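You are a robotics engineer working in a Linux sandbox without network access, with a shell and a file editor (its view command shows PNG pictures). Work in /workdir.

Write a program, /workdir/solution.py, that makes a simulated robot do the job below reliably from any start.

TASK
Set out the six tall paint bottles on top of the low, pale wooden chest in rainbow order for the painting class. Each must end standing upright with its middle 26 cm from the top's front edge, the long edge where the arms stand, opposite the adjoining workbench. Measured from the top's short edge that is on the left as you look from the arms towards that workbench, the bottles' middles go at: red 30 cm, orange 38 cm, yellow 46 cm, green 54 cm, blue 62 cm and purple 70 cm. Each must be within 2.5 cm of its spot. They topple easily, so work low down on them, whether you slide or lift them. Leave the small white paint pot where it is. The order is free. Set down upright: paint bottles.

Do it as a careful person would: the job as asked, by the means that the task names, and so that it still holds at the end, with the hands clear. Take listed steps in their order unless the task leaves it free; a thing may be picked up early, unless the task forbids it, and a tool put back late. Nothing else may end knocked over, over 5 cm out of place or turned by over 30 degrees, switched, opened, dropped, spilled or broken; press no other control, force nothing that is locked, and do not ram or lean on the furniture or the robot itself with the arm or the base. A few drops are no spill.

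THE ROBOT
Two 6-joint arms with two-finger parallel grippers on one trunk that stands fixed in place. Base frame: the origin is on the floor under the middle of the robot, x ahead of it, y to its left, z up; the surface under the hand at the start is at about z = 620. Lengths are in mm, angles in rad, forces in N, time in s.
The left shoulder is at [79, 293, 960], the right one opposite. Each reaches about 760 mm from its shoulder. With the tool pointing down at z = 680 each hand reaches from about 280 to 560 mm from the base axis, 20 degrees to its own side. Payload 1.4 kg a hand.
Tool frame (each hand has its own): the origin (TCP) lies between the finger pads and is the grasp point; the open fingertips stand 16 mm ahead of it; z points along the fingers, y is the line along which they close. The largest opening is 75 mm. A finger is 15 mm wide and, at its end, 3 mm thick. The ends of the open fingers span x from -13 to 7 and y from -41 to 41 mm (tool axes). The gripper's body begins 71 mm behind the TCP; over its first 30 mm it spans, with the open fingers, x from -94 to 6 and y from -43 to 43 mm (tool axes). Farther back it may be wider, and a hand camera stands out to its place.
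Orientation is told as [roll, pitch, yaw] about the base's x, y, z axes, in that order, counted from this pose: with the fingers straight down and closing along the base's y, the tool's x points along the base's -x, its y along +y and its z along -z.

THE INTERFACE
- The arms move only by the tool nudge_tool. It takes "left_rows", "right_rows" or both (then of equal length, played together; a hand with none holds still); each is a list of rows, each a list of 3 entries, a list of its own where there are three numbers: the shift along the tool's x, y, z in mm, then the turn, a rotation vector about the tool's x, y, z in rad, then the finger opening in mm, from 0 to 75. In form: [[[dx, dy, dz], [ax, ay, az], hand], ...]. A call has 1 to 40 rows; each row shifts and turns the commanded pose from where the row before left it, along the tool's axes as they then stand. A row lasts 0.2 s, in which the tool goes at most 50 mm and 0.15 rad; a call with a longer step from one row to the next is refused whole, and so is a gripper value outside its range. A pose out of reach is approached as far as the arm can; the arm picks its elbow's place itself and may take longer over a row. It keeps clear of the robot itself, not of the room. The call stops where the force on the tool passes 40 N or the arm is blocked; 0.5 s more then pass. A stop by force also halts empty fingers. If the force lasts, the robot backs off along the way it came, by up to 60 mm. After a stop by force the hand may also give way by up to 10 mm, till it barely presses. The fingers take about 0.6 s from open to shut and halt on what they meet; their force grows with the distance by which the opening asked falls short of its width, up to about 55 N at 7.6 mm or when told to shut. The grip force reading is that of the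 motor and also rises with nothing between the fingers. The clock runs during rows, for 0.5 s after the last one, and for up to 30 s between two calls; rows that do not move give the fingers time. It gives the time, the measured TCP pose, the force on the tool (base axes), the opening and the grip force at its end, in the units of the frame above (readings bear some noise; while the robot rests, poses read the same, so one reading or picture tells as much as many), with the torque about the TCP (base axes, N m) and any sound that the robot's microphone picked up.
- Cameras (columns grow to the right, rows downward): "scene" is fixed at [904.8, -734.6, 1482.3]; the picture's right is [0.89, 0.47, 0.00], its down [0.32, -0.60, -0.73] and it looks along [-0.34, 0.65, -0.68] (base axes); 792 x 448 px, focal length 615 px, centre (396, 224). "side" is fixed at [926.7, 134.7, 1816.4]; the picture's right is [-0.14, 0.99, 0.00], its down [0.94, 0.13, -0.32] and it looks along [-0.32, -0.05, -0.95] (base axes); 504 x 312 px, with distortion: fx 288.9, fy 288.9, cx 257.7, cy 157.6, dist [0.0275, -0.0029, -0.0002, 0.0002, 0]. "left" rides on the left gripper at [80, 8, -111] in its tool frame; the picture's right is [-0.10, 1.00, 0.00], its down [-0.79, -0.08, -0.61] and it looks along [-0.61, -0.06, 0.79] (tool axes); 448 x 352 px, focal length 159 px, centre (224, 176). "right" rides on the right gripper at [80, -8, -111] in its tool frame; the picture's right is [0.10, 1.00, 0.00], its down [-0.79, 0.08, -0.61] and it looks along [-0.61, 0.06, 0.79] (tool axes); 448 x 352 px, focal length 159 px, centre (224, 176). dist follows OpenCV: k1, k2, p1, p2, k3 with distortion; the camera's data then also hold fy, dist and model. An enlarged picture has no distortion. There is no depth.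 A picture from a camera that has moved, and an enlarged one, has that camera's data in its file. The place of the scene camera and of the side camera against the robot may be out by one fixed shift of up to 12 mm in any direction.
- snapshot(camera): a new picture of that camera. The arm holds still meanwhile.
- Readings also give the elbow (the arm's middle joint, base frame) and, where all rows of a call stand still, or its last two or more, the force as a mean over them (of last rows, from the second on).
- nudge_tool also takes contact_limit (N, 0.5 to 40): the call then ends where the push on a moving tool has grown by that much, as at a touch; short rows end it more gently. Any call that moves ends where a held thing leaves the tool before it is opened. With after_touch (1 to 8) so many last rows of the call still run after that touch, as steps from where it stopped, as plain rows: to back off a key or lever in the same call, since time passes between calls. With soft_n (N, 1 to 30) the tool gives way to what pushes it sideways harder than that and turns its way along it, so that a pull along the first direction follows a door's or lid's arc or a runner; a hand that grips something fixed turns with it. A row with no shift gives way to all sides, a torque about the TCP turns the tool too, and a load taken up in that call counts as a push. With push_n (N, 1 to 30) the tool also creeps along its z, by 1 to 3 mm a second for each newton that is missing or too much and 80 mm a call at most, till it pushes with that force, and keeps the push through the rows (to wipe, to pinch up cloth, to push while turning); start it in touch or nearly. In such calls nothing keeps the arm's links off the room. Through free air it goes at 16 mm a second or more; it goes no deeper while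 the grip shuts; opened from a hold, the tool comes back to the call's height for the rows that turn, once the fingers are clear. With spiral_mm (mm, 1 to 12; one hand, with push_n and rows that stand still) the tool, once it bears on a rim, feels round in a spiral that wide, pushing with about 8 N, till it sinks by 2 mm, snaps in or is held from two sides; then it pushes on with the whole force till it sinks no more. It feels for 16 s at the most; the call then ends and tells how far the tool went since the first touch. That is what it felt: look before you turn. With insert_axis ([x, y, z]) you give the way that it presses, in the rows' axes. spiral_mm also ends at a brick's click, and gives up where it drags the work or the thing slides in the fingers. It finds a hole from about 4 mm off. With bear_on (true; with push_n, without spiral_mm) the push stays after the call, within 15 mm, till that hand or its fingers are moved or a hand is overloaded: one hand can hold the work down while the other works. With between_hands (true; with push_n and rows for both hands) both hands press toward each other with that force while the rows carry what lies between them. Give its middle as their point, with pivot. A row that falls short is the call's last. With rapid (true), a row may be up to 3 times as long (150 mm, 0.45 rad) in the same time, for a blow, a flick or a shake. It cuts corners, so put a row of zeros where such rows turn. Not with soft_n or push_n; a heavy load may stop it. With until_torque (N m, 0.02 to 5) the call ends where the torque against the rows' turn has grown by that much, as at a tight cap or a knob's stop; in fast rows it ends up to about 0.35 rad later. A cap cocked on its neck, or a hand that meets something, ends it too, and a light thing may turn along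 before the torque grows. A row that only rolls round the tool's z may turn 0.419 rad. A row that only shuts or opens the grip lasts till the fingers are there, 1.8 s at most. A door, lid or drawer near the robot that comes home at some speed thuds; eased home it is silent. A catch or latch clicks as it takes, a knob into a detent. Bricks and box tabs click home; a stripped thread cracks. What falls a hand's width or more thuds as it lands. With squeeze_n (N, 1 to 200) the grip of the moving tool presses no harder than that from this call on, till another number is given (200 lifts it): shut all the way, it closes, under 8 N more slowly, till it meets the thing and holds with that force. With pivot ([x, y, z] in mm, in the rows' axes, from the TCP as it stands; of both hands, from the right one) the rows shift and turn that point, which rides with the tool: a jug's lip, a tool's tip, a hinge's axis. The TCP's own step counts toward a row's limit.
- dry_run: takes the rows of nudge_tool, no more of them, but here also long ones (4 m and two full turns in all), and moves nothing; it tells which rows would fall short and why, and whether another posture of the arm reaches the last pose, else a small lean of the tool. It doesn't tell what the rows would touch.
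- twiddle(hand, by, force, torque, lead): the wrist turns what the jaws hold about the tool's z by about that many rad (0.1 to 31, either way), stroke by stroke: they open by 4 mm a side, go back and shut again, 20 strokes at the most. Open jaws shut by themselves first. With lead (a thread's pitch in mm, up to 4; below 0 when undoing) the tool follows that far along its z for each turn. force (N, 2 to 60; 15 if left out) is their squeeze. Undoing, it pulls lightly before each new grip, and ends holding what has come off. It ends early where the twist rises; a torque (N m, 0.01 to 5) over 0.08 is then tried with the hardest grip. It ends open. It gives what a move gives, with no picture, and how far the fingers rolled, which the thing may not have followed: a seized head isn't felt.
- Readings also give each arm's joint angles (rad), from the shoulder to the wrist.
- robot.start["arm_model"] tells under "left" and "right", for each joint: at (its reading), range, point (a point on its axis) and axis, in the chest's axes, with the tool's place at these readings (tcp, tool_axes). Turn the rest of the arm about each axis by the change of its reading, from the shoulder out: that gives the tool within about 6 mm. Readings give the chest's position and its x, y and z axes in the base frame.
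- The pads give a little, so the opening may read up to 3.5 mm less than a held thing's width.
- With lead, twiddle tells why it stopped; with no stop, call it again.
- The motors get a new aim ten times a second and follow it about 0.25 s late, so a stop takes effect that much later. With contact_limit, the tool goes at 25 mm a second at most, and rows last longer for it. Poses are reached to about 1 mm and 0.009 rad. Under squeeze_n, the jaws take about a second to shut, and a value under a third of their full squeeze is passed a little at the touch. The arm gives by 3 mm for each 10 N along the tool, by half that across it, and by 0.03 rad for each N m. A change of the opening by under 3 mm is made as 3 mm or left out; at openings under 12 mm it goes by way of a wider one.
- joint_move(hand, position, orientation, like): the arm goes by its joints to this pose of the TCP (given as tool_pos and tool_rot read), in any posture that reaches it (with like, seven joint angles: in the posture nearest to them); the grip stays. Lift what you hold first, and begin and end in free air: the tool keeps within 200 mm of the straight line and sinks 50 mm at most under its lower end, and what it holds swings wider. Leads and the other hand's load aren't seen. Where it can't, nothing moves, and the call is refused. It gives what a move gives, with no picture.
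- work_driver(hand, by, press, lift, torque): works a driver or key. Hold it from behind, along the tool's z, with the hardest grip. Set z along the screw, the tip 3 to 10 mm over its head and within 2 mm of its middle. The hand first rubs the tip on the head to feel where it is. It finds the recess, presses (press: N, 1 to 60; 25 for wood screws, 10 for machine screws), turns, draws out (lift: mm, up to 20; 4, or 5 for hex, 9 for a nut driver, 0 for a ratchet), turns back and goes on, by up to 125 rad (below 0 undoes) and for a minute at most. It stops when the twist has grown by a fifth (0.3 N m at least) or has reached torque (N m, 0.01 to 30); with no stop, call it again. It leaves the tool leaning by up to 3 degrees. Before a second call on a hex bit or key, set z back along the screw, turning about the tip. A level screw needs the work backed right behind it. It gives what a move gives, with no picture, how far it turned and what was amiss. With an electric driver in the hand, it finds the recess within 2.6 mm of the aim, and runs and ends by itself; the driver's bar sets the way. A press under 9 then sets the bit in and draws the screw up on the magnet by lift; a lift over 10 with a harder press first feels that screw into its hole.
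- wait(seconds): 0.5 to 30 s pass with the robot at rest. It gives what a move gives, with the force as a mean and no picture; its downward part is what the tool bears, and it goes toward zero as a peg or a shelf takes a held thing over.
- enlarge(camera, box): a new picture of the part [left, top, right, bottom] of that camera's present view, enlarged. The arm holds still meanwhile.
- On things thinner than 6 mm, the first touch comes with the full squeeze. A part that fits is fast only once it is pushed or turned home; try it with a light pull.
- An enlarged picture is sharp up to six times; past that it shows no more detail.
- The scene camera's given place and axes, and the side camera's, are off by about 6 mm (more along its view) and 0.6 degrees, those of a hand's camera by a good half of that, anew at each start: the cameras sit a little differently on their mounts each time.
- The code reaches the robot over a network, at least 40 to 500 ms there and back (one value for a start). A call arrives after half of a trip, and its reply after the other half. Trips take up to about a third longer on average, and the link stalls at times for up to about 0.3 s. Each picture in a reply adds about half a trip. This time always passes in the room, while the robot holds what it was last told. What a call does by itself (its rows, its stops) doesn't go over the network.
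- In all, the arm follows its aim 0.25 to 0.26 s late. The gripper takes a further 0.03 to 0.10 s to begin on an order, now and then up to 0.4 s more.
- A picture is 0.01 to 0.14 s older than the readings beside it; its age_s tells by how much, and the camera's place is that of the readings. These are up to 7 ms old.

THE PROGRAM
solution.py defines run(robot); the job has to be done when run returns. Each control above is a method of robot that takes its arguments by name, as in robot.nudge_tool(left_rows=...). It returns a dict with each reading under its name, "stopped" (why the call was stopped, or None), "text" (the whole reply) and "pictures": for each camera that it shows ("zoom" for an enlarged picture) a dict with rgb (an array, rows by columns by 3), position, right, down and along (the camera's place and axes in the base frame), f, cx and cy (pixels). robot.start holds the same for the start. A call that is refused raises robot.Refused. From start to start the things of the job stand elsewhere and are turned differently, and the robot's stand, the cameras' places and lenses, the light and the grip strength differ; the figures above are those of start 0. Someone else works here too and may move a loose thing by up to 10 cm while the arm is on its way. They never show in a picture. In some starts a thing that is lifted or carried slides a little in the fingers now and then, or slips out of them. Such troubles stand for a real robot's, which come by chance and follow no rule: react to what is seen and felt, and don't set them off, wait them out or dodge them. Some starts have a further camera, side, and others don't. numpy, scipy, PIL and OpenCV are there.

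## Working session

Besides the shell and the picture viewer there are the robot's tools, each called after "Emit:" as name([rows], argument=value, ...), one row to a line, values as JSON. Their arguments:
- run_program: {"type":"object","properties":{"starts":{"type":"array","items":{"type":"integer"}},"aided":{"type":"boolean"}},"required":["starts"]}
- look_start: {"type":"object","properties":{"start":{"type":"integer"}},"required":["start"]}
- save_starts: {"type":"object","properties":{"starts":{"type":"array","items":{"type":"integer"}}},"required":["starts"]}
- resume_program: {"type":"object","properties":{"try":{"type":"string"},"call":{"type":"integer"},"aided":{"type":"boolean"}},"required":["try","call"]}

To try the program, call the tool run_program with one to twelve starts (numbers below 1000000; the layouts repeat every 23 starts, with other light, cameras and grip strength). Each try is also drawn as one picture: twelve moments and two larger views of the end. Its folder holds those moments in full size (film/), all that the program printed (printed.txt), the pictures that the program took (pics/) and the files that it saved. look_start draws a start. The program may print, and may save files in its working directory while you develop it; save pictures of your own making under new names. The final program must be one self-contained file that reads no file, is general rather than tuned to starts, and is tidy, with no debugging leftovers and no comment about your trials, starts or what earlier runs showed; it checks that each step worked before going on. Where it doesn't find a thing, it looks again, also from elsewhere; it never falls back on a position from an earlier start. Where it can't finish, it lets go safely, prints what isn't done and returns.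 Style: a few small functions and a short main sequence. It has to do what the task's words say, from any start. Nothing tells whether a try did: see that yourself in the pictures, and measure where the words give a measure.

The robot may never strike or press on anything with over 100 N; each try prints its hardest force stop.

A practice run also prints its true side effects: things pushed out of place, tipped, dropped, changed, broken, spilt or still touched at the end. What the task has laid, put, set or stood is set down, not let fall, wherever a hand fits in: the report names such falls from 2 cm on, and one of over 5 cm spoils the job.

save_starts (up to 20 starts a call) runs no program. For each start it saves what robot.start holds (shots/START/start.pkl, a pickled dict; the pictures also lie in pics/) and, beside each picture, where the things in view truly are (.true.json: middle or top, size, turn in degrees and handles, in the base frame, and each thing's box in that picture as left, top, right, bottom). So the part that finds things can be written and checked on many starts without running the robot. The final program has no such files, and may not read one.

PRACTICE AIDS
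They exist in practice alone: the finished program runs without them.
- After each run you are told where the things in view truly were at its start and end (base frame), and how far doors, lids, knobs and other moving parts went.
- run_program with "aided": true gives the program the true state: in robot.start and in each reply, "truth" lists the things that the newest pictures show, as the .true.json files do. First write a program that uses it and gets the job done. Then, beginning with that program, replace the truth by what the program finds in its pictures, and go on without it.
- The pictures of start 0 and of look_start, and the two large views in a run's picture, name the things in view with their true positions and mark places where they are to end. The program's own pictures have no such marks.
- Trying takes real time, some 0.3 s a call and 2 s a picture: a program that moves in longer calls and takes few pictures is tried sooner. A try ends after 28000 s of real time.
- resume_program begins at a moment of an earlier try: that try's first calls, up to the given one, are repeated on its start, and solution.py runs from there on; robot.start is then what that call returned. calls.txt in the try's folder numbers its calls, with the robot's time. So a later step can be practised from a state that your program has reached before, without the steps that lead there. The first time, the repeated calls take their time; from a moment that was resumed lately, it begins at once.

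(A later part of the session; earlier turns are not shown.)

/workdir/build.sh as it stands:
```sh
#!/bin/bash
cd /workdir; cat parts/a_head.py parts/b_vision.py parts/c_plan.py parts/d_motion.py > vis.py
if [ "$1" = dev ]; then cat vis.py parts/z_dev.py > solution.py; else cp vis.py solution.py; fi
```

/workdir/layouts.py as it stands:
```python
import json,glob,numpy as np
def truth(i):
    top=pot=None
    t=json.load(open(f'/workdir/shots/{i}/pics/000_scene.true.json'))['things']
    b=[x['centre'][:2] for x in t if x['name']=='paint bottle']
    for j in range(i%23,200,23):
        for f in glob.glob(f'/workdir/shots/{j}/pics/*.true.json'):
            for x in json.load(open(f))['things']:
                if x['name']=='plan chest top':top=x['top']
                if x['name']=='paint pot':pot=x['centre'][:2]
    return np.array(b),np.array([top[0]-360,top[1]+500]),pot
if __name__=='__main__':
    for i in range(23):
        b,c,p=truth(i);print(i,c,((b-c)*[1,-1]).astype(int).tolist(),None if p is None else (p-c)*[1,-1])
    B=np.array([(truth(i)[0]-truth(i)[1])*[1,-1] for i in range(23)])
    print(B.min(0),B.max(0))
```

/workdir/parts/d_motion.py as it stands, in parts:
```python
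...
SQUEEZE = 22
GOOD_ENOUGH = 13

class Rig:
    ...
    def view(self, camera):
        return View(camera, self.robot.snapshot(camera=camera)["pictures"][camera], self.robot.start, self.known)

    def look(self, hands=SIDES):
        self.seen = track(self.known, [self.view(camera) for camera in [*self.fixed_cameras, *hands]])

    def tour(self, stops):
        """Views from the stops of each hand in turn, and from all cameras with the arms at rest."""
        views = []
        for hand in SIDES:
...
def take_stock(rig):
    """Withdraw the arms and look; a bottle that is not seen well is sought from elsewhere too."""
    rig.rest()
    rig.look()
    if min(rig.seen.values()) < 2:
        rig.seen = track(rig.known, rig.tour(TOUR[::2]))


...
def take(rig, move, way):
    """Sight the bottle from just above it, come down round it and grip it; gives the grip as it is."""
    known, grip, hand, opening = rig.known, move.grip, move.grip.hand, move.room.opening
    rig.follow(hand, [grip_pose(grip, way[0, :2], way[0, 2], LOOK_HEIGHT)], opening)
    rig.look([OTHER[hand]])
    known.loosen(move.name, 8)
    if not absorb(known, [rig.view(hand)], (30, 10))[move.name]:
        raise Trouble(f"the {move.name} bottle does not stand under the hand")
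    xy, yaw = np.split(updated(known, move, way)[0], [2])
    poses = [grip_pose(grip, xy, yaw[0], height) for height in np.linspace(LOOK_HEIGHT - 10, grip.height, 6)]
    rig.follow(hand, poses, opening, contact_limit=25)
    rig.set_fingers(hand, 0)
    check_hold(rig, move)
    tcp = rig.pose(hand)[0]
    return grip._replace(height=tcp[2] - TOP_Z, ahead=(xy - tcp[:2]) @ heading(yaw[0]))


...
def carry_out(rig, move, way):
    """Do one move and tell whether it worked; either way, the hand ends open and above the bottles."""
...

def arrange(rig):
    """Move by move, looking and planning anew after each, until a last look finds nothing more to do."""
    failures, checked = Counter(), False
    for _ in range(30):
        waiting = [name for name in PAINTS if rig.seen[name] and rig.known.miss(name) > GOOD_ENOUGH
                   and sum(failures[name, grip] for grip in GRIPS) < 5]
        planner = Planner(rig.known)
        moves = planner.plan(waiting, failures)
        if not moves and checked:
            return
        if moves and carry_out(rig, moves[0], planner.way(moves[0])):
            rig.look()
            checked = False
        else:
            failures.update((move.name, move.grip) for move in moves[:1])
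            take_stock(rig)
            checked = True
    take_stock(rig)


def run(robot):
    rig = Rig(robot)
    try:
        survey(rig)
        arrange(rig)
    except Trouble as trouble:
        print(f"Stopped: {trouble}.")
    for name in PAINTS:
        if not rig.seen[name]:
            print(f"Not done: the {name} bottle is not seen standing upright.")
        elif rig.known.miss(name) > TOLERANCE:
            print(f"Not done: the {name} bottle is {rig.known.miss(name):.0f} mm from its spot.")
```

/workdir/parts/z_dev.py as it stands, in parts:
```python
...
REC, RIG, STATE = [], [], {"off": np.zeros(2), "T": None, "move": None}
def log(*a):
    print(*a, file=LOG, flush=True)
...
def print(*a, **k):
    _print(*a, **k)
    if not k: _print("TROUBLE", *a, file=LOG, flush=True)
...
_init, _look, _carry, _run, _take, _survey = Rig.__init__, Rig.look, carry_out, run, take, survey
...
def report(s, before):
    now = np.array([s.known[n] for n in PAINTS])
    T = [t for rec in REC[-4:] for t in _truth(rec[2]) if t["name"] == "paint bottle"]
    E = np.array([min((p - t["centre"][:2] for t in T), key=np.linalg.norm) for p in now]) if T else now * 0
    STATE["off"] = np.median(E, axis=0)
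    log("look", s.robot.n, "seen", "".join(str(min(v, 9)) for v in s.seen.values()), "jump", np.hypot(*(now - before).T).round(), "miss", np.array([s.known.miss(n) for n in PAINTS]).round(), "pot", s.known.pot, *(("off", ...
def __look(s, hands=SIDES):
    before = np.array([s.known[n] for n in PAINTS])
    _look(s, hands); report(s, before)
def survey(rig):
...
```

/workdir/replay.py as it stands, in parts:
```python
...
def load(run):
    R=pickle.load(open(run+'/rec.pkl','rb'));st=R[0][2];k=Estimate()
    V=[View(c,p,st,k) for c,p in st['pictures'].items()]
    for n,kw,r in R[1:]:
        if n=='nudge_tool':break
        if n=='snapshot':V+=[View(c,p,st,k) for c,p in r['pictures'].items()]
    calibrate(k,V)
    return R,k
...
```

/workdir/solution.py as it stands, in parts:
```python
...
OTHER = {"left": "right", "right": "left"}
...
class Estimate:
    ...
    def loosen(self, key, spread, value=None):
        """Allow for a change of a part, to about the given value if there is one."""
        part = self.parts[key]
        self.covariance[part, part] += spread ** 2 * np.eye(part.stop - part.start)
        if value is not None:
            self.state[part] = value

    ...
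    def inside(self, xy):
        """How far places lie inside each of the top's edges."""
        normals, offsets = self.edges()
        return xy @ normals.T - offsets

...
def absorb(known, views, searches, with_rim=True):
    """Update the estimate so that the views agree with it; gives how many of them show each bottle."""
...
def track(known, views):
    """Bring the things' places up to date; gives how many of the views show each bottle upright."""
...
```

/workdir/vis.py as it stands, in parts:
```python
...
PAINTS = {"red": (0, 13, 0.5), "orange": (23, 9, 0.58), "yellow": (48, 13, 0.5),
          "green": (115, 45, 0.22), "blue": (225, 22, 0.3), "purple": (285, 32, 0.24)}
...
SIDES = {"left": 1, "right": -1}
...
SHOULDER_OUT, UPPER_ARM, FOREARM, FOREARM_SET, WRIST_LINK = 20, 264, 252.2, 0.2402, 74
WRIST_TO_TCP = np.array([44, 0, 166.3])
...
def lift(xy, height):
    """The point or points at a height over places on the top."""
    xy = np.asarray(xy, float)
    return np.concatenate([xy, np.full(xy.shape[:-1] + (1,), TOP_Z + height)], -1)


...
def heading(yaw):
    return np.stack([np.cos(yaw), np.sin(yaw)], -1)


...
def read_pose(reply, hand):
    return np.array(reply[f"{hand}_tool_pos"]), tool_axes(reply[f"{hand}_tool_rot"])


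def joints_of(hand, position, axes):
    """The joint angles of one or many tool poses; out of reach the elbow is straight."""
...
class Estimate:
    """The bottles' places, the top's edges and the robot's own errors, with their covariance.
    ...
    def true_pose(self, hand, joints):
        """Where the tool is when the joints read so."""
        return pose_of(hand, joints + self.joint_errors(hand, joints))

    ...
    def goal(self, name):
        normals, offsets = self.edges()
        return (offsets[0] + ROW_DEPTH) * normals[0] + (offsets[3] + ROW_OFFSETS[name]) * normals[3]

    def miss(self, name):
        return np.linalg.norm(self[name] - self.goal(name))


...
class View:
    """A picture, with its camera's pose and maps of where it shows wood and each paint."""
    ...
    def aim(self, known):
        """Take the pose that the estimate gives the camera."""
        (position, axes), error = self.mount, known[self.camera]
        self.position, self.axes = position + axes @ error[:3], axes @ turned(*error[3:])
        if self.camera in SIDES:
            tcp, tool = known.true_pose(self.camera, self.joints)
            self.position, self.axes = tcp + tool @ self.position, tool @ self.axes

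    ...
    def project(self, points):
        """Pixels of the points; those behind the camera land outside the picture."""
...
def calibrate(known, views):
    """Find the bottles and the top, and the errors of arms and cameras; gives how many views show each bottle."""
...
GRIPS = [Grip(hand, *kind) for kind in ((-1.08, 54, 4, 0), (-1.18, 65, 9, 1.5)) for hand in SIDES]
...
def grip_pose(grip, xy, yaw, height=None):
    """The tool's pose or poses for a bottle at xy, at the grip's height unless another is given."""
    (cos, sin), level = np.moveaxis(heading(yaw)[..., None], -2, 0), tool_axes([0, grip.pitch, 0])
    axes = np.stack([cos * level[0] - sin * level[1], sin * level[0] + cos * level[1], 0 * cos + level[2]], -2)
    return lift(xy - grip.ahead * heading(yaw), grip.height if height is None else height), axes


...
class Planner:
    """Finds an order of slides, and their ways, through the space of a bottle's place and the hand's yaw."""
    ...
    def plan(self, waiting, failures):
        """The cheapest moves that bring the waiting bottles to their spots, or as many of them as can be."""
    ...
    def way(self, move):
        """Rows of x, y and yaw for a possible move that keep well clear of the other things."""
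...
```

```bash
cd /workdir && python - <<'E'
import pickle
from vis import *
np.set_printoptions(precision=2,suppress=True,linewidth=200)
R=pickle.load(open('runs/015_start100/rec.pkl','rb'))
for i in (28,29,34,35,36):
    n,kw,r=R[i]
    p,A=read_pose(r,'left');J=joints_of('left',p,A);w=p-A@WRIST_TO_TCP
    dip=J[1]+J[2]+FOREARM_SET+J[3]-np.pi/2
    w0=w-WRIST_LINK*np.array([np.cos(dip)*np.cos(J[0]),np.cos(dip)*np.sin(J[0]),-np.sin(dip)])
    print(i,r['t'],p,r['left_tool_rot'],r['left_joint angles'],w.round(),w0.round(),r['left_contact_force'],r['left_torque'],r['left_grip_width'],r['left_grip_force'])
print(R[35][2]['text'][:700])
print(R[34][1])
E
tail -1 runs/015_start100/log.txt; grep -A14 'MOVE orange' runs/015_start19/log.txt | cut -c1-170; grep '^look' runs/015_start19/log.txt | sed -n '19,34p' | cut -c1-170
```

```text
28 28.5 [327.4 144.  900.6] [-0.002, -1.088, 0.656] [0.949, 0.206, 0.0, 2.135, 0.866, 2.656, 1.644] [ 227.   67. 1017.] [ 229.   63. 1091.] [-0.1, 2.8, 1.0] [-0.07, 0.07, -0.02] 74.9 0.2
29 29.8 [328.3 140.4 808.5] [-0.009, -1.086, 0.663] [0.955, 0.463, 0.0, 2.248, 0.499, 2.656, 1.653] [228.  64. 925.] [231.  60. 999.] [0.5, 0.3, 3.7] [-0.04, 0.06, -0.03] 74.9 0.1
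34 36.4 [326.5 139.9 681. ] [-0.014, -1.086, 0.67] [0.96, 0.941, 0.0, 2.194, 0.089, 2.655, 1.67] [226.  63. 797.] [229.  58. 871.] [0.3, 2.6, 4.6] [-0.03, 0.05, 0.0] 74.9 0.0
35 37.2 [326.7 139.7 680.9] [-0.018, -1.086, 0.674] [0.96, 0.941, 0.0, 2.194, 0.087, 2.655, 1.67] [226.  63. 797.] [229.  58. 871.] [-0.3, 1.4, 0.4] [0.04, -0.04, -0.05] 62.9 0.0
36 39.3 [325.6 145.7 895.5] [0.012, -1.087, 0.646] [0.951, 0.213, 0.0, 2.15, 0.852, 2.656, 1.648] [ 226.   68. 1012.] [ 229.   63. 1086.] [0.9, 0.0, -3.2] [-0.01, -0.03, -0.03] 62.9 0.1
t: 37.2
left_tool_pos: [326.7, 139.7, 680.9]
left_tool_rot: [-0.018, -1.086, 0.674]
left_contact_force: [-0.3, 1.4, 0.4]
left_mean force: [-0.19, 1.94, 3.5]
left_torque: [0.04, -0.04, -0.05]
left_grip_width: 62.9
left_grip_force: 0.0
left_joint angles: [0.96, 0.941, 0.0, 2.194, 0.087, 2.655, 1.67]
left_elbow: [194.0, 108.9, 1116.1]
right_tool_pos: [340.7, -440.7, 977.9]
right_tool_rot: [0.0, -0.82, 0.698]
right_contact_force: [0.1, -1.0, 0.5]
right_mean force: [2.79, -3.15, 0.85]
right_torque: [-0.04, 0.01, 0.03]
right_grip_width: 74.9
right_grip_force: 0.1
right_joint angles: [-0.759, 0.04, 0.0, 1.878, 1.105, 0.757, -1.405]
right_elbow: [82.2, -321.1, 1223.9]
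left joints allow a turn about 
{'left_rows': [[[9.480723327880588, 1.4355970002965517, 3.245016375912186], [-0.00103291643313073, -0.0001033898180661488, 0.0014399775878985856], 75], [[20.75434087260169, -0.17382407046741066, 10.354348969807791], [2.5996228099784473e-05, 1.1392294209655718e-05, 1.8077167098931308e-08], 75], [[20.755045572792863, -0.17451364081658302, 10.354331636633395], [2.6195617960911953e-05, 1.3280242443086342e-05, 9.209847126945899e-08], 75], [[20.75587828497746, -0.17516400115516823, 10.354429373299052], [2.6407999104756528e-05, 1.5171649076206315e-05, 1.690309399021975e-07], 75], [[20.756814900355007, -0.1757452099780345, 10.354631553924394], [2.6633365938530028e-05, 1.706634446049568e-05, 2.4886872360638126e-07], 75], [[20.75782473281222, -0.17623846864964943, 10.354923782001372], [2.687170740721473e-05, 1.8964155971760874e-05, 3.3160546567096937e-07], 75]], 'contact_limit': 25}
arms [ 0.1 -0.5 -0.2 -0.6 -1.6  0.1 -2.6  0.2 -3.1] [-0.2 -0.7  0.1 -1.1  0.8 -2.4 -6.3 -0.1 -4.9] top [600.  -14.8  -0. ] ['scene', 'side']
MOVE orange left  12 [732.9 135.6] [507.7 107.6] [-37.5 -67.5] 23 mingap 24
  124 151.0 joint l 0 tcp [729.4 138.6 900.6] F [6. 0. 0.] w 75.2 rel 2,1 tilt 0 foot 0 
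  125 152.4 nudge l 4 tcp [730.8 139.9 811.2] F [-8.  2.  3.] w 75.2 rel 2,-1 tilt 0 foot 0 
look 128 seen 322233 jump [0. 0. 0. 1. 0. 0.] miss [244. 227.   4.   2.   2.   4.] pot [790. -84.] off [ 5.7 -2.2] err [1. 3. 1. 2. 1. 2.]
  130 159.2 nudge l 6 tcp [731.8 135.5 681.5] F [-9.  1.  4.] w 75.2 rel -2,2 tilt 0 foot 0 
  131 162.6 nudge l 2 tcp [730.7 135.1 678.4] F [-1.  1.  2.] w 49.2 rel -1,4 tilt 0 foot 0 
  grip 58.4 2.3 shift [-0.8 -2.5]
look 134 seen 312233 jump [0. 5. 0. 0. 0. 0.] miss [244. 230.   3.   2.   2.   4.] pot [784. -84.] off [ 5.3 -2.4] err [1. 4. 1. 2. 1. 2.]
  135 168.7 nudge l 23 tcp [512.3 111.  679.4] F [ 5. -0. -0.] w 49.2 rel -8,1 tilt 1 foot 0 
  136 169.9 nudge l 3 tcp [510.9 110.5 679.2] F [ 4.  2. -0.] w 49.2 rel -7,1 tilt 2 foot 0 
  137 172.0 nudge l 2 tcp [500.6 109.1 675.3] F [ 4.  1. -5.] w 75.2 rel -5,13 tilt 0 foot 0 
  138 174.2 nudge l 8 tcp [504.6 110.5 885.5] F [-1. -0. -4.] w 75.2 rel -6,8 tilt 0 foot 0 
look 142 seen 333333 jump [ 0. 11.  1.  2.  0.  0.] miss [244.  12.   5.   4.   2.   4.] pot [784. -90.] off [ 4.9 -2. ] err [1. 0. 1. 1. 1. 2.]
MOVE red left  12 [324.5  25.4] [507.2 187.5] [-82.5 -82.5] 24 mingap 17
  143 177.1 joint l 0 tcp [318.8  27.8 888.5] F [ 6. -1. -3.] w 75.2 rel 2,5 tilt 0 foot 0 
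look 142 seen 333333 jump [ 0. 11.  1.  2.  0.  0.] miss [244.  12.   5.   4.   2.   4.] pot [784. -90.] off [ 4.9 -2. ] err [1. 0. 1. 1. 1. 2.]
look 147 seen 232233 jump [0. 0. 2. 1. 0. 0.] miss [244.  12.   7.   2.   2.   3.] pot [784. -84.] off [ 5.2 -2. ] err [1. 0. 2. 2. 1. 3.]
look 153 seen 232233 jump [6. 0. 1. 2. 1. 1.] miss [249.  12.   8.   2.   2.   3.] pot [784. -84.] off [ 4.8 -1.8] err [0. 0. 3. 2. 1. 3.]
look 161 seen 222233 jump [3. 4. 1. 0. 0. 0.] miss [ 4. 16.  8.  2.  2.  4.] pot [784. -90.] off [5.3 0.6] err [2. 2. 1. 1. 3. 4.]
look 166 seen 322233 jump [1. 2. 0. 0. 0. 0.] miss [ 3. 17.  8.  2.  2.  4.] pot [784. -84.] off [5.2 0.6] err [1. 3. 1. 1. 3. 4.]
look 172 seen 222233 jump [4. 0. 0. 0. 0. 0.] miss [ 5. 18.  8.  2.  2.  3.] pot [784. -84.] off [5.  0.7] err [2. 3. 1. 1. 3. 4.]
look 180 seen 343344 jump [1. 6. 1. 1. 0. 0.] miss [268.  12.   7.   3.   2.   3.] pot [784. -90.] off [ 4.1 -1.2] err [3. 1. 2. 1. 2. 3.]
look 185 seen 332233 jump [0. 0. 1. 1. 0. 0.] miss [268.  12.   8.   2.   2.   3.] pot [784. -84.] off [ 4.6 -1.1] err [3. 1. 3. 1. 2. 3.]
look 191 seen 132233 jump [2. 1. 0. 1. 0. 0.] miss [269.  12.   8.   2.   2.   3.] pot [784. -84.] off [ 4.8 -1.1] err [3. 1. 3. 1. 2. 3.]
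look 199 seen 322233 jump [3. 4. 0. 0. 0. 0.] miss [ 1. 15.  8.  2.  2.  3.] pot [784. -90.] off [5.3 0.1] err [1. 2. 2. 1. 3. 4.]
look 204 seen 222233 jump [2. 1. 0. 0. 0. 0.] miss [ 2. 16.  8.  2.  2.  3.] pot [784. -84.] off [5.1 0.7] err [2. 2. 1. 1. 3. 4.]
look 210 seen 222233 jump [2. 1. 0. 0. 0. 0.] miss [ 1. 17.  8.  2.  2.  3.] pot [784. -84.] off [5.2 0.1] err [2. 4. 2. 1. 3. 4.]
look 218 seen 343344 jump [2. 5. 2. 1. 0. 0.] miss [265.  12.   7.   3.   2.   3.] pot [784. -90.] off [ 4.1 -1.1] err [3. 0. 2. 1. 2. 3.]
look 223 seen 332233 jump [0. 0. 1. 1. 0. 1.] miss [265.  12.   8.   2.   2.   3.] pot [784. -84.] off [ 4.6 -1. ] err [2. 0. 3. 1. 2. 3.]
look 229 seen 232233 jump [2. 0. 0. 1. 0. 0.] miss [264.  11.   8.   2.   2.   3.] pot [784. -84.] off [ 4.8 -0.8] err [3. 1. 3. 1. 2. 3.]
look 237 seen 322233 jump [4. 4. 0. 0. 0. 0.] miss [ 4. 15.  8.  2.  2.  3.] pot [784. -90.] off [ 5.2 -0.1] err [1. 2. 2. 1. 3. 4.]
```

```bash
cd /workdir && python - <<'E'
import pickle,glob
import numpy as np
from collections import defaultdict
for f in sorted(glob.glob('runs/01[345]*/rec.pkl')):
    R=pickle.load(open(f,'rb'))
    D=defaultdict(set)
    for n,kw,r in R:
        for t in r.get('truth') or []:
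            if t['name']!='paint bottle': D[t['name']].add(tuple(t.get('centre') or t.get('top') or ()))
    print(f[5:17],len(D),{k:v for k,v in D.items() if len(v)>1 and 'drawer' not in k}, list(D) if f.endswith('start0/rec.pkl') else '')
E
```

```text
013_start13/ 5 {} 
013_start22/ 5 {} 
014_start0/r 5 {} ['plan chest top', 'top plan chest drawer', 'paint pot', 'second plan chest drawer', 'third plan chest drawer']
014_start1/r 6 {} 
014_start10/ 6 {} 
014_start12/ 5 {} 
014_start17/ 4 {} 
014_start19/ 5 {} 
014_start2/r 3 {} 
014_start21/ 6 {} 
014_start3/r 4 {} 
014_start4/r 6 {} 
014_start5/r 5 {} 
014_start9/r 4 {} 
015_start100 4 {} 
015_start103 5 {} 
015_start106 4 {} 
015_start107 5 {} 
015_start108 4 {} 
015_start110 4 {} 
015_start111 5 {} 
015_start112 5 {} 
015_start19/ 5 {} 
015_start2/r 3 {} 
015_start98/ 4 {} 
015_start99/ 5 {} 
```

```bash
cd /workdir && python - <<'E'
p='parts/d_motion.py'; s=open(p).read()
a=s.index('def arrange('); b=s.index('def run(')
s=s[:a]+'''def arrange(rig):
    """Move by move, looking and planning anew after each, until a last look finds nothing more to do."""
    astray, failures, checked = set(), Counter(), False
    for _ in range(30):
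        astray |= {name for name in PAINTS if rig.known.miss(name) > GOOD_ENOUGH}
        waiting = [name for name in astray if rig.seen[name] and sum(failures[name, grip] for grip in GRIPS) < 5]
        planner = Planner(rig.known)
        moves = planner.plan(waiting, failures)
        if not moves and checked:
            return
        if moves and carry_out(rig, moves[0], planner.way(moves[0])):
            astray.discard(moves[0].name)
            rig.look()
            checked = False
        else:
            failures.update((move.name, move.grip) for move in moves[:1])
            take_stock(rig)
            checked = True
    take_stock(rig)


'''+s[b:]
s=s.replace('GOOD_ENOUGH = 13','GOOD_ENOUGH = 15')
open(p,'w').write(s)
E
./build.sh dev; (python evalplan.py 2 > e1.txt & python evalplan.py 3 > e2.txt; wait); cat e1.txt e2.txt | grep 'FAIL\|P(\|!\|[LR][25]/'; cat e1.txt e2.txt | awk '{print $(NF-1)}' | sort -n | tail -5
```

```text
0 OK rL12/24(28) oL12/26(17) yL12/18(29) gL12/15(18) bR12/28(12) pR5/16(22) 2.2 0.1
4 OK rL5/13(12) oL12/25(13) yL12/18(39) gR12/23(19) bR12/28(11) pR12/28(16) 0.5 0.1
19 OK bR12/48(5) pR12/26(23) rL12/33P(13) gL12/23(12) yL12/28(9) oL12/28(22) rL12/28(24) 3.5 0.2
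0 OK gR12/25(18) yL12/28(16) oL12/28(17) rL12/28(23) bR12/28(5) pR5/16(22) 2.3 0.2
3 OK gR12/33(20) bR12/26(14) yL5/5(58) oL12/28(19) rL12/28(22) pR8/19(25) 0.6 0.1
4 OK rL5/13(12) oL12/25(13) yL12/18(39) gR12/16(20) bR12/28(10) pR12/28(16) 0.6 0.1
10 OK pL12/44(28) bL12/15(12) gL12/28(10) yL12/27(36) rL12/100P(24) oL12/28(24) rL12/28(24) 1.5 0.1
19 OK bR12/48(8) pR12/27(22) rL12/33P(13) gL12/23(12) yL12/28(9) oL12/28(22) rL12/28(24) 3.1 0.1
20 OK yR12/12(70) gR12/28(8) bR12/28(15) pR12/20(31) rL12/12P(33) oL12/28(19) rL12/28(23) 0.6 0.2
1.5
2.2
2.3
3.1
3.5
```

```bash
cd /workdir && for f in runs/01[45]*/log.txt; do echo -n "$f "; tail -1 $f | sed 's/.*top \[[^]]*\]//' ; done | grep -v side; echo; cat runs/01[45]*/log.txt | grep '^look' | awk '{print $4}' | fold -w1 | sort | uniq -c; grep -c 'seen [0-9]*0[0-9]* ' runs/01[45]*/log.txt | grep -v ':0'; for f in runs/01[45]*/log.txt; do python - $f <<'E'
import re,sys
import numpy as np
P=[np.array(m.split(),float) for m in re.findall(r'pot \[([^\]]*)\]',open(sys.argv[1]).read())]
import pickle
R=pickle.load(open(sys.argv[1].replace('log.txt','rec.pkl'),'rb'))
T=[t['centre'][:2] for n,kw,r in R for t in r.get('truth') or [] if t['name']=='paint pot'][0]
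d=np.hypot(*(np.array(P)-T).T) if P else np.array([-1])
print(sys.argv[1][9:17],len(P),T,d.mean().round(),d.max().round(),end=' | ')
E
done
```

```text
     52 0
    146 1
    866 2
   1422 3
    257 4
      3 5
      5 6
      7 7
     24 8
    104 9
runs/014_start2/log.txt:29
runs/015_start106/log.txt:1
runs/015_start108/log.txt:1
runs/015_start112/log.txt:1
runs/015_start19/log.txt:1
runs/015_start2/log.txt:1
runs/015_start98/log.txt:1
runs/015_start99/log.txt:1
start0/l 14 [780.0, 95.0] 8.0 11.0 | start1/l 16 [780.0, 88.0] 6.0 10.0 | start12/ 14 [780.0, 50.0] 5.0 6.0 | start17/ 14 [780.0, 150.0] 7.0 7.0 | start19/ 20 [780.0, -84.0] 5.0 7.0 | start2/l 31 [780.0, -140.0] 13.0 20.0 | start21/ 14 [780.0, -170.0] 5.0 10.0 | start3/l 14 [780.0, 183.0] 8.0 10.0 | start4/l 18 [799.0, 40.0] 7.0 12.0 | start5/l 14 [780.0, -171.0] 7.0 12.0 | start9/l 14 [780.0, 22.0] 6.0 11.0 | start100 22 [780.0, 52.0] 5.0 6.0 | start103 20 [780.0, -78.0] 2.0 2.0 | start106 20 [780.0, 138.0] 6.0 7.0 | start107 20 [733.0, -10.0] 5.0 9.0 | start108 20 [780.0, -130.0] 14.0 16.0 | start110 20 [780.0, -51.0] 10.0 12.0 | start111 23 [780.0, -84.0] 5.0 7.0 | start112 20 [831.0, -10.0] 8.0 17.0 | start19/ 59 [780.0, -84.0] 5.0 10.0 | start2/l 20 [780.0, -140.0] 8.0 11.0 | start98/ 20 [780.0, 26.0] 3.0 8.0 | start99/ 20 [780.0, -86.0] 4.0 6.0 | Traceback (most recent call last):
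  File "<stdin>", line 3, in <module>
ValueError: could not convert string to float: '780.0,'
```

```bash
cd /workdir && python - <<'E'
import pickle
out=[]
for i in range(40):
    s=pickle.load(open(f'shots/{i}/start.pkl','rb'))
    out.append((i,'side' in s['pictures']))
print([i for i,b in out if not b])
E
tail -qn1 runs/01[45]*/log.txt | sed 's/.*top //' | cut -c1-60 | head -30; grep -n 'seen [0-9]*0[0-9]* ' runs/015*/log.txt | cut -c1-150
```

```text
[]
[592.5  43.    0. ] ['scene', 'side']
[596.1 -65.5  -0. ] ['scene', 'side']
[601.9  48.4   0. ] ['scene', 'side']
[604.2 -59.5   0. ] ['scene', 'side']
[604.9  -6.5   0. ] ['scene', 'side']
[601.7 -10.3  -0. ] ['scene', 'side']
[581.3  -7.    0. ] ['scene', 'side']
[598.6 -12.8  -0. ] ['scene', 'side']
[607.9 -10.7   0. ] ['scene', 'side']
[643.3  43.2   0. ] ['scene', 'side']
[593.6 -59.5  -0. ] ['scene', 'side']
[596.3 -13.2   0. ] ['scene', 'side']
[600.  -14.8  -0. ] ['scene', 'side']
[600.7  42.5  -0. ] ['scene', 'side']
[604.9  -8.7   0. ] ['scene', 'side']
[604.6 -12.1  -0. ] ['scene', 'side']
[589.6  38.1  -0. ] ['scene', 'side']
[594.3  43.6   0. ] ['scene', 'side']
[602.8 -10.6  -0. ] ['scene', 'side']
[607.2 -10.8   0. ] ['scene', 'side']
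[606.2 -11.7  -0. ] ['scene', 'side']
[592.8  -8.2   0. ] ['scene', 'side']
[600.5 -64.7  -0. ] ['scene', 'side']
[600.2 -13.3   0. ] ['scene', 'side']
runs/015_start106/log.txt:49:look 96 seen 330223 jump [0. 0. 0. 0. 1. 0.] miss [227. 162. 371.   5.   8.   4.] pot [784. 144.] off [3.3 2.2] err [2. 1
runs/015_start108/log.txt:35:look 76 seen 330323 jump [0. 0. 0. 0. 0. 0.] miss [  2.   3. 156. 219. 310. 231.] pot [ 766. -138.] off [-8.8 -1.5] err [
runs/015_start112/log.txt:62:look 115 seen 322303 jump [0. 1. 1. 0. 0. 0.] miss [  1.   3.   3.   5. 145. 259.] pot [832.  -6.] off [4.  1.2] err [3. 
runs/015_start19/log.txt:49:look 96 seen 220233 jump [2. 0. 0. 2. 0. 0.] miss [243. 227. 121. 125.   3.   4.] pot [784. -78.] off [ 0.2 -1.2] err [2. 
runs/015_start2/log.txt:9:look 38 seen 220223 jump [4. 1. 0. 0. 0. 1.] miss [348. 186. 101. 243. 355.  81.] pot [ 772. -138.] off [-8.2  0.4] err [1. 
runs/015_start98/log.txt:37:look 78 seen 320233 jump [1. 2. 0. 1. 0. 0.] miss [  4.   5. 217. 214. 192. 236.] pot [778.  24.] off [-2.3 -3. ] err [1. 
runs/015_start99/log.txt:35:look 76 seen 230333 jump [2. 2. 0. 0. 0. 0.] miss [  1.   4. 238. 109. 219. 138.] pot [784. -90.] off [ 1.2 -4.1] err [3. 
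```

```bash
cd /workdir && cat replay.py; cat > evalmid.py <<'E'
"""calibration from recorded tours: with/without side camera, with a bottle moved part way through the tour"""
import pickle,glob,sys,time
from vis import *
np.set_printoptions(precision=1,suppress=True,linewidth=200)
def tour(f):
    R=pickle.load(open(f,'rb'));start=R[0][2]
    pics=[(kw['camera'],r['pictures'][kw['camera']]) for n,kw,r in R[1:28] if n=='snapshot']
    T={tuple(t['centre'][:2]) for n,kw,r in R[:28] for t in r.get('truth') or [] if t['name']=='paint bottle'}
    top=[t for n,kw,r in R[:28] for t in r.get('truth') or [] if t['name']=='plan chest top'][0]
    return start,pics,np.array(list(T)),np.array((top.get('top') or top['centre'])[:2])
def probe(k,ref):
    e=[]
    for h,s in SIDES.items():
        for xy,yaw in (((500,100*s),0),((380,200*s),.5*s),((680,150*s),-.3*s),((500,-50*s),-1.2*s)):
            J=joints_of(h,*grip_pose(GRIPS[0]._replace(hand=h),np.array(xy,float),yaw))
            e.append(k.true_pose(h,J)[0]-ref.true_pose(h,J)[0])
    return np.array(e)
def cal(start,pics,side=True,move=None):
    k=Estimate();V=[View(c,p,start,k) for c,p in pics if side or c!='side']
    if move:
        name,d,n,ref=move
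        for v in V[:n]:
            v.aim(ref);s=v.project(lift(ref[name]+d,100))-v.project(lift(ref[name],100));v.aim(k)
            v.cover[name]=cv2.warpAffine(v.cover[name],np.float32([[1,0,s[0]],[0,1,s[1]]]),v.wood.shape[::-1])
    return k,calibrate(k,V)
if __name__=='__main__':
  rng=np.random.default_rng(int(sys.argv[1]))
  for f in sorted(glob.glob('runs/01[45]*/rec.pkl'))[int(sys.argv[1])%2::2]:
    start,pics,T,top=tour(f)
    ref,_=cal(start,pics);out=[f[9:17]]
    name=list(PAINTS)[rng.integers(6)];d=rng.uniform(15,100)*heading(rng.uniform(0,7));n=int(rng.integers(2,11))
    for tag,kw in (('ref',None),('noside',dict(side=False)),('moved',dict(side=False,move=(name,d,n,ref)))):
        try: k,seen=cal(start,pics,**kw) if kw else (ref,_)
        except Trouble as t: out+=[tag,t];continue
        E=np.array([min((k[m]-t for t in T),key=np.linalg.norm) for m in PAINTS]);off=np.median(E,0)
        G=np.array([k.goal(m)-off-(top+[-100,200-80*i]) for i,m in enumerate(PAINTS)])
        E0=np.array([min((ref[m]-t for t in T),key=np.linalg.norm) for m in PAINTS]);P=probe(k,ref)-[*(off-np.median(E0,0)),0]
        out+=['|',tag,'b',np.hypot(*(E-off).T).max().round(),'g',np.hypot(*G.T).max().round(),'tcp',np.hypot(*P.T[:2]).max().round(),abs(P[:,2]).max().round(),'s',min(seen.values())]
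    print(*out,'d',np.hypot(*d).round(),n,flush=True)
E
(python evalmid.py 0 > e1.txt 2>&1 & python evalmid.py 1 > e2.txt 2>&1; wait); cat e1.txt e2.txt
```

```text
from vis import *
import pickle
np.set_printoptions(precision=2,suppress=True,linewidth=200)
def load(run):
    R=pickle.load(open(run+'/rec.pkl','rb'));st=R[0][2];k=Estimate()
    V=[View(c,p,st,k) for c,p in st['pictures'].items()]
    for n,kw,r in R[1:]:
        if n=='nudge_tool':break
        if n=='snapshot':V+=[View(c,p,st,k) for c,p in r['pictures'].items()]
    calibrate(k,V)
    return R,k
def view(R,n,k):
    (c,p),=R[n][2]['pictures'].items()
    return View(c,p,R[0][2],k)
def overlay(v,k,z=2):
    im=cv2.resize(v.picture['rgb'][...,::-1],None,fx=z,fy=z)
    for name in PAINTS:
        for prof in (BODY,CAP):
            o=outline(v,k[name],prof)
            if np.ptp(o,axis=0).max()<300:cv2.polylines(im,[np.round(o*z+(z-1)/2).astype(np.int32)],True,(0,255,0))
    e,s=np.repeat(np.arange(4),60),np.tile(np.linspace(0,1,60),4)
    for p in v.project(rim_points(k,e,s)):cv2.circle(im,tuple(np.round(p*z+(z-1)/2).astype(int).tolist()),1,(255,0,255),-1)
    return im
start0/r | ref b 2.0 g 2.0 tcp 0.0 0.0 s 8 | noside b 2.0 g 3.0 tcp 1.0 0.0 s 7 | moved b 40.0 g 3.0 tcp 1.0 0.0 s 7 d 38.0 7
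start10/ | ref b 2.0 g 3.0 tcp 0.0 0.0 s 4 | noside b 2.0 g 3.0 tcp 0.0 0.0 s 3 | moved b 2.0 g 3.0 tcp 0.0 0.0 s 3 d 84.0 2
start17/ | ref b 2.0 g 4.0 tcp 0.0 0.0 s 5 | noside b 2.0 g 4.0 tcp 0.0 0.0 s 4 | moved b 2.0 g 4.0 tcp 0.0 0.0 s 4 d 77.0 7
start2/r | ref b 4.0 g 1.0 tcp 0.0 0.0 s 5 | noside b 4.0 g 2.0 tcp 1.0 0.0 s 4 moved the green bottle was not found d 84.0 10
start3/r | ref b 1.0 g 1.0 tcp 0.0 0.0 s 8 | noside b 1.0 g 1.0 tcp 0.0 0.0 s 7 | moved b 17.0 g 1.0 tcp 0.0 0.0 s 5 d 18.0 9
start5/r | ref b 2.0 g 1.0 tcp 0.0 0.0 s 8 | noside b 2.0 g 1.0 tcp 0.0 0.0 s 7 | moved b 2.0 g 1.0 tcp 0.0 0.0 s 7 d 88.0 3
start100 | ref b 3.0 g 2.0 tcp 0.0 0.0 s 7 | noside b 3.0 g 3.0 tcp 1.0 0.0 s 7 | moved b 3.0 g 3.0 tcp 1.0 0.0 s 7 d 51.0 4
start106 | ref b 1.0 g 3.0 tcp 0.0 0.0 s 6 | noside b 1.0 g 4.0 tcp 0.0 0.0 s 6 | moved b 1.0 g 4.0 tcp 0.0 0.0 s 6 d 72.0 3
start108 | ref b 2.0 g 4.0 tcp 0.0 0.0 s 6 | noside b 2.0 g 5.0 tcp 1.0 0.0 s 6 | moved b 48.0 g 5.0 tcp 1.0 1.0 s 6 d 48.0 7
start111 | ref b 2.0 g 2.0 tcp 0.0 0.0 s 8 | noside b 2.0 g 2.0 tcp 0.0 0.0 s 7 | moved b 69.0 g 2.0 tcp 1.0 0.0 s 6 d 73.0 10
start19/ | ref b 2.0 g 1.0 tcp 0.0 0.0 s 9 | noside b 2.0 g 1.0 tcp 0.0 0.0 s 8 | moved b 48.0 g 1.0 tcp 2.0 1.0 s 8 d 48.0 8
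start98/ | ref b 3.0 g 1.0 tcp 0.0 0.0 s 9 | noside b 2.0 g 1.0 tcp 0.0 0.0 s 8 | moved b 2.0 g 1.0 tcp 0.0 0.0 s 5 d 60.0 8
start1/r | ref b 3.0 g 2.0 tcp 0.0 0.0 s 7 | noside b 4.0 g 2.0 tcp 1.0 0.0 s 7 | moved b 4.0 g 2.0 tcp 1.0 0.0 s 4 d 96.0 6
start12/ | ref b 2.0 g 5.0 tcp 0.0 0.0 s 8 | noside b 4.0 g 6.0 tcp 2.0 0.0 s 7 | moved b 4.0 g 6.0 tcp 2.0 0.0 s 3 d 42.0 10
start19/ | ref b 2.0 g 1.0 tcp 0.0 0.0 s 9 | noside b 2.0 g 1.0 tcp 0.0 0.0 s 8 | moved b 51.0 g 2.0 tcp 0.0 0.0 s 8 d 50.0 9
start21/ | ref b 2.0 g 3.0 tcp 0.0 0.0 s 8 | noside b 2.0 g 4.0 tcp 2.0 1.0 s 8 | moved b 2.0 g 4.0 tcp 2.0 1.0 s 8 d 79.0 2
start4/r | ref b 2.0 g 2.0 tcp 0.0 0.0 s 9 | noside b 2.0 g 2.0 tcp 0.0 0.0 s 9 | moved b 2.0 g 2.0 tcp 0.0 0.0 s 7 d 82.0 4
start9/r | ref b 1.0 g 3.0 tcp 0.0 0.0 s 7 | noside b 1.0 g 3.0 tcp 0.0 0.0 s 7 | moved b 1.0 g 3.0 tcp 0.0 0.0 s 5 d 26.0 6
start103 | ref b 1.0 g 3.0 tcp 0.0 0.0 s 7 | noside b 2.0 g 4.0 tcp 1.0 0.0 s 6 | moved b 2.0 g 4.0 tcp 1.0 0.0 s 6 d 37.0 3
start107 | ref b 2.0 g 3.0 tcp 0.0 0.0 s 9 | noside b 3.0 g 4.0 tcp 1.0 0.0 s 8 | moved b 3.0 g 4.0 tcp 1.0 0.0 s 7 d 56.0 4
start110 | ref b 2.0 g 3.0 tcp 0.0 0.0 s 7 | noside b 2.0 g 3.0 tcp 0.0 0.0 s 7 | moved b 75.0 g 3.0 tcp 1.0 0.0 s 5 d 77.0 10
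start112 | ref b 2.0 g 3.0 tcp 0.0 0.0 s 9 | noside b 2.0 g 3.0 tcp 0.0 0.0 s 8 | moved b 3.0 g 3.0 tcp 3.0 3.0 s 8 d 29.0 4
start2/r | ref b 4.0 g 1.0 tcp 0.0 0.0 s 5 | noside b 3.0 g 1.0 tcp 1.0 0.0 s 4 | moved b 3.0 g 2.0 tcp 1.0 0.0 s 4 d 25.0 6
start99/ | ref b 1.0 g 2.0 tcp 0.0 0.0 s 8 | noside b 2.0 g 2.0 tcp 0.0 0.0 s 7 moved the yellow bottle was not found d 67.0 8
```

```bash
cd /workdir && python - <<'E'
p='parts/d_motion.py'; s=open(p).read()
def rep(a,b):
    global s
    assert s.count(a)==1,(a,s.count(a))
    s=s.replace(a,b)
rep('''    def look(self, hands=SIDES):
        self.seen = track(self.known, [self.view(camera) for camera in [*self.fixed_cameras, *hands]])
''','''    def look(self, hands=SIDES):
        """Bring the estimate up to date with the fixed cameras and those of these hands; gives the views."""
        views = {camera: self.view(camera) for camera in [*self.fixed_cameras, *hands]}
        self.seen = track(self.known, list(views.values()))
        return views
''')
rep('''    rig.look([OTHER[hand]])
    known.loosen(move.name, 8)
    if not absorb(known, [rig.view(hand)], (30, 10))[move.name]:''','''    close_up = rig.look()[hand]
    known.loosen(move.name, 8)
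    if not absorb(known, [close_up], (30, 10))[move.name]:''')
rep('''    astray, failures, checked = set(), Counter(), False
''','''    take_stock(rig)
    astray, failures, checked = set(), Counter(), True
''')
open(p,'w').write(s)
p='parts/z_dev.py'; s=open(p).read()
rep('''    _look(s, hands); report(s, before)''','''    v = _look(s, hands); report(s, before); return v''')
rep('''def run(robot):
    try:
''','''FAKE = False
_pinit = Planner.__init__
def pinit(s, known):
    STATE["round"] = n = STATE.get("round", -1) + 1
    rng = STATE.setdefault("rng", np.random.default_rng(int(abs(known["red"][0]) * 1000)))
    if FAKE and n in (0, 3, 6):
        _pinit(s, known)
        first = s.plan([m for m in PAINTS if known.miss(m) > 15], Counter())
        for _ in range(100):
            name = first[0].name if first and rng.random() < 0.4 else list(PAINTS)[rng.integers(6)]
            p = known[name] + rng.uniform(15, 100) * heading(rng.uniform(0, 7))
            if min(np.linalg.norm(known[m] - p) for m in PAINTS if m != name) > 70 and known.inside(p).min() > 35 and p[0] < 720:
                log("FAKE", name, known[name], "->", p); known.loosen(name, 0, p); break
        for m in ("reach", "yaws_at", "gaps", "regions"):
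            delattr(s, m)
    _pinit(s, known)
Planner.__init__ = pinit
def run(robot):
    if FAKE:
        robot.start["pictures"].pop("side", None)
    try:
''')
open(p,'w').write(s)
E
cat build.sh; ./build.sh dev; sed -i 's/^FAKE = False/FAKE = True/' solution.py; python -c "import ast;ast.parse(open('solution.py').read())"
```

```text
#!/bin/bash
cd /workdir; cat parts/a_head.py parts/b_vision.py parts/c_plan.py parts/d_motion.py > vis.py
if [ "$1" = dev ]; then cat vis.py parts/z_dev.py > solution.py; else cp vis.py solution.py; fi
```

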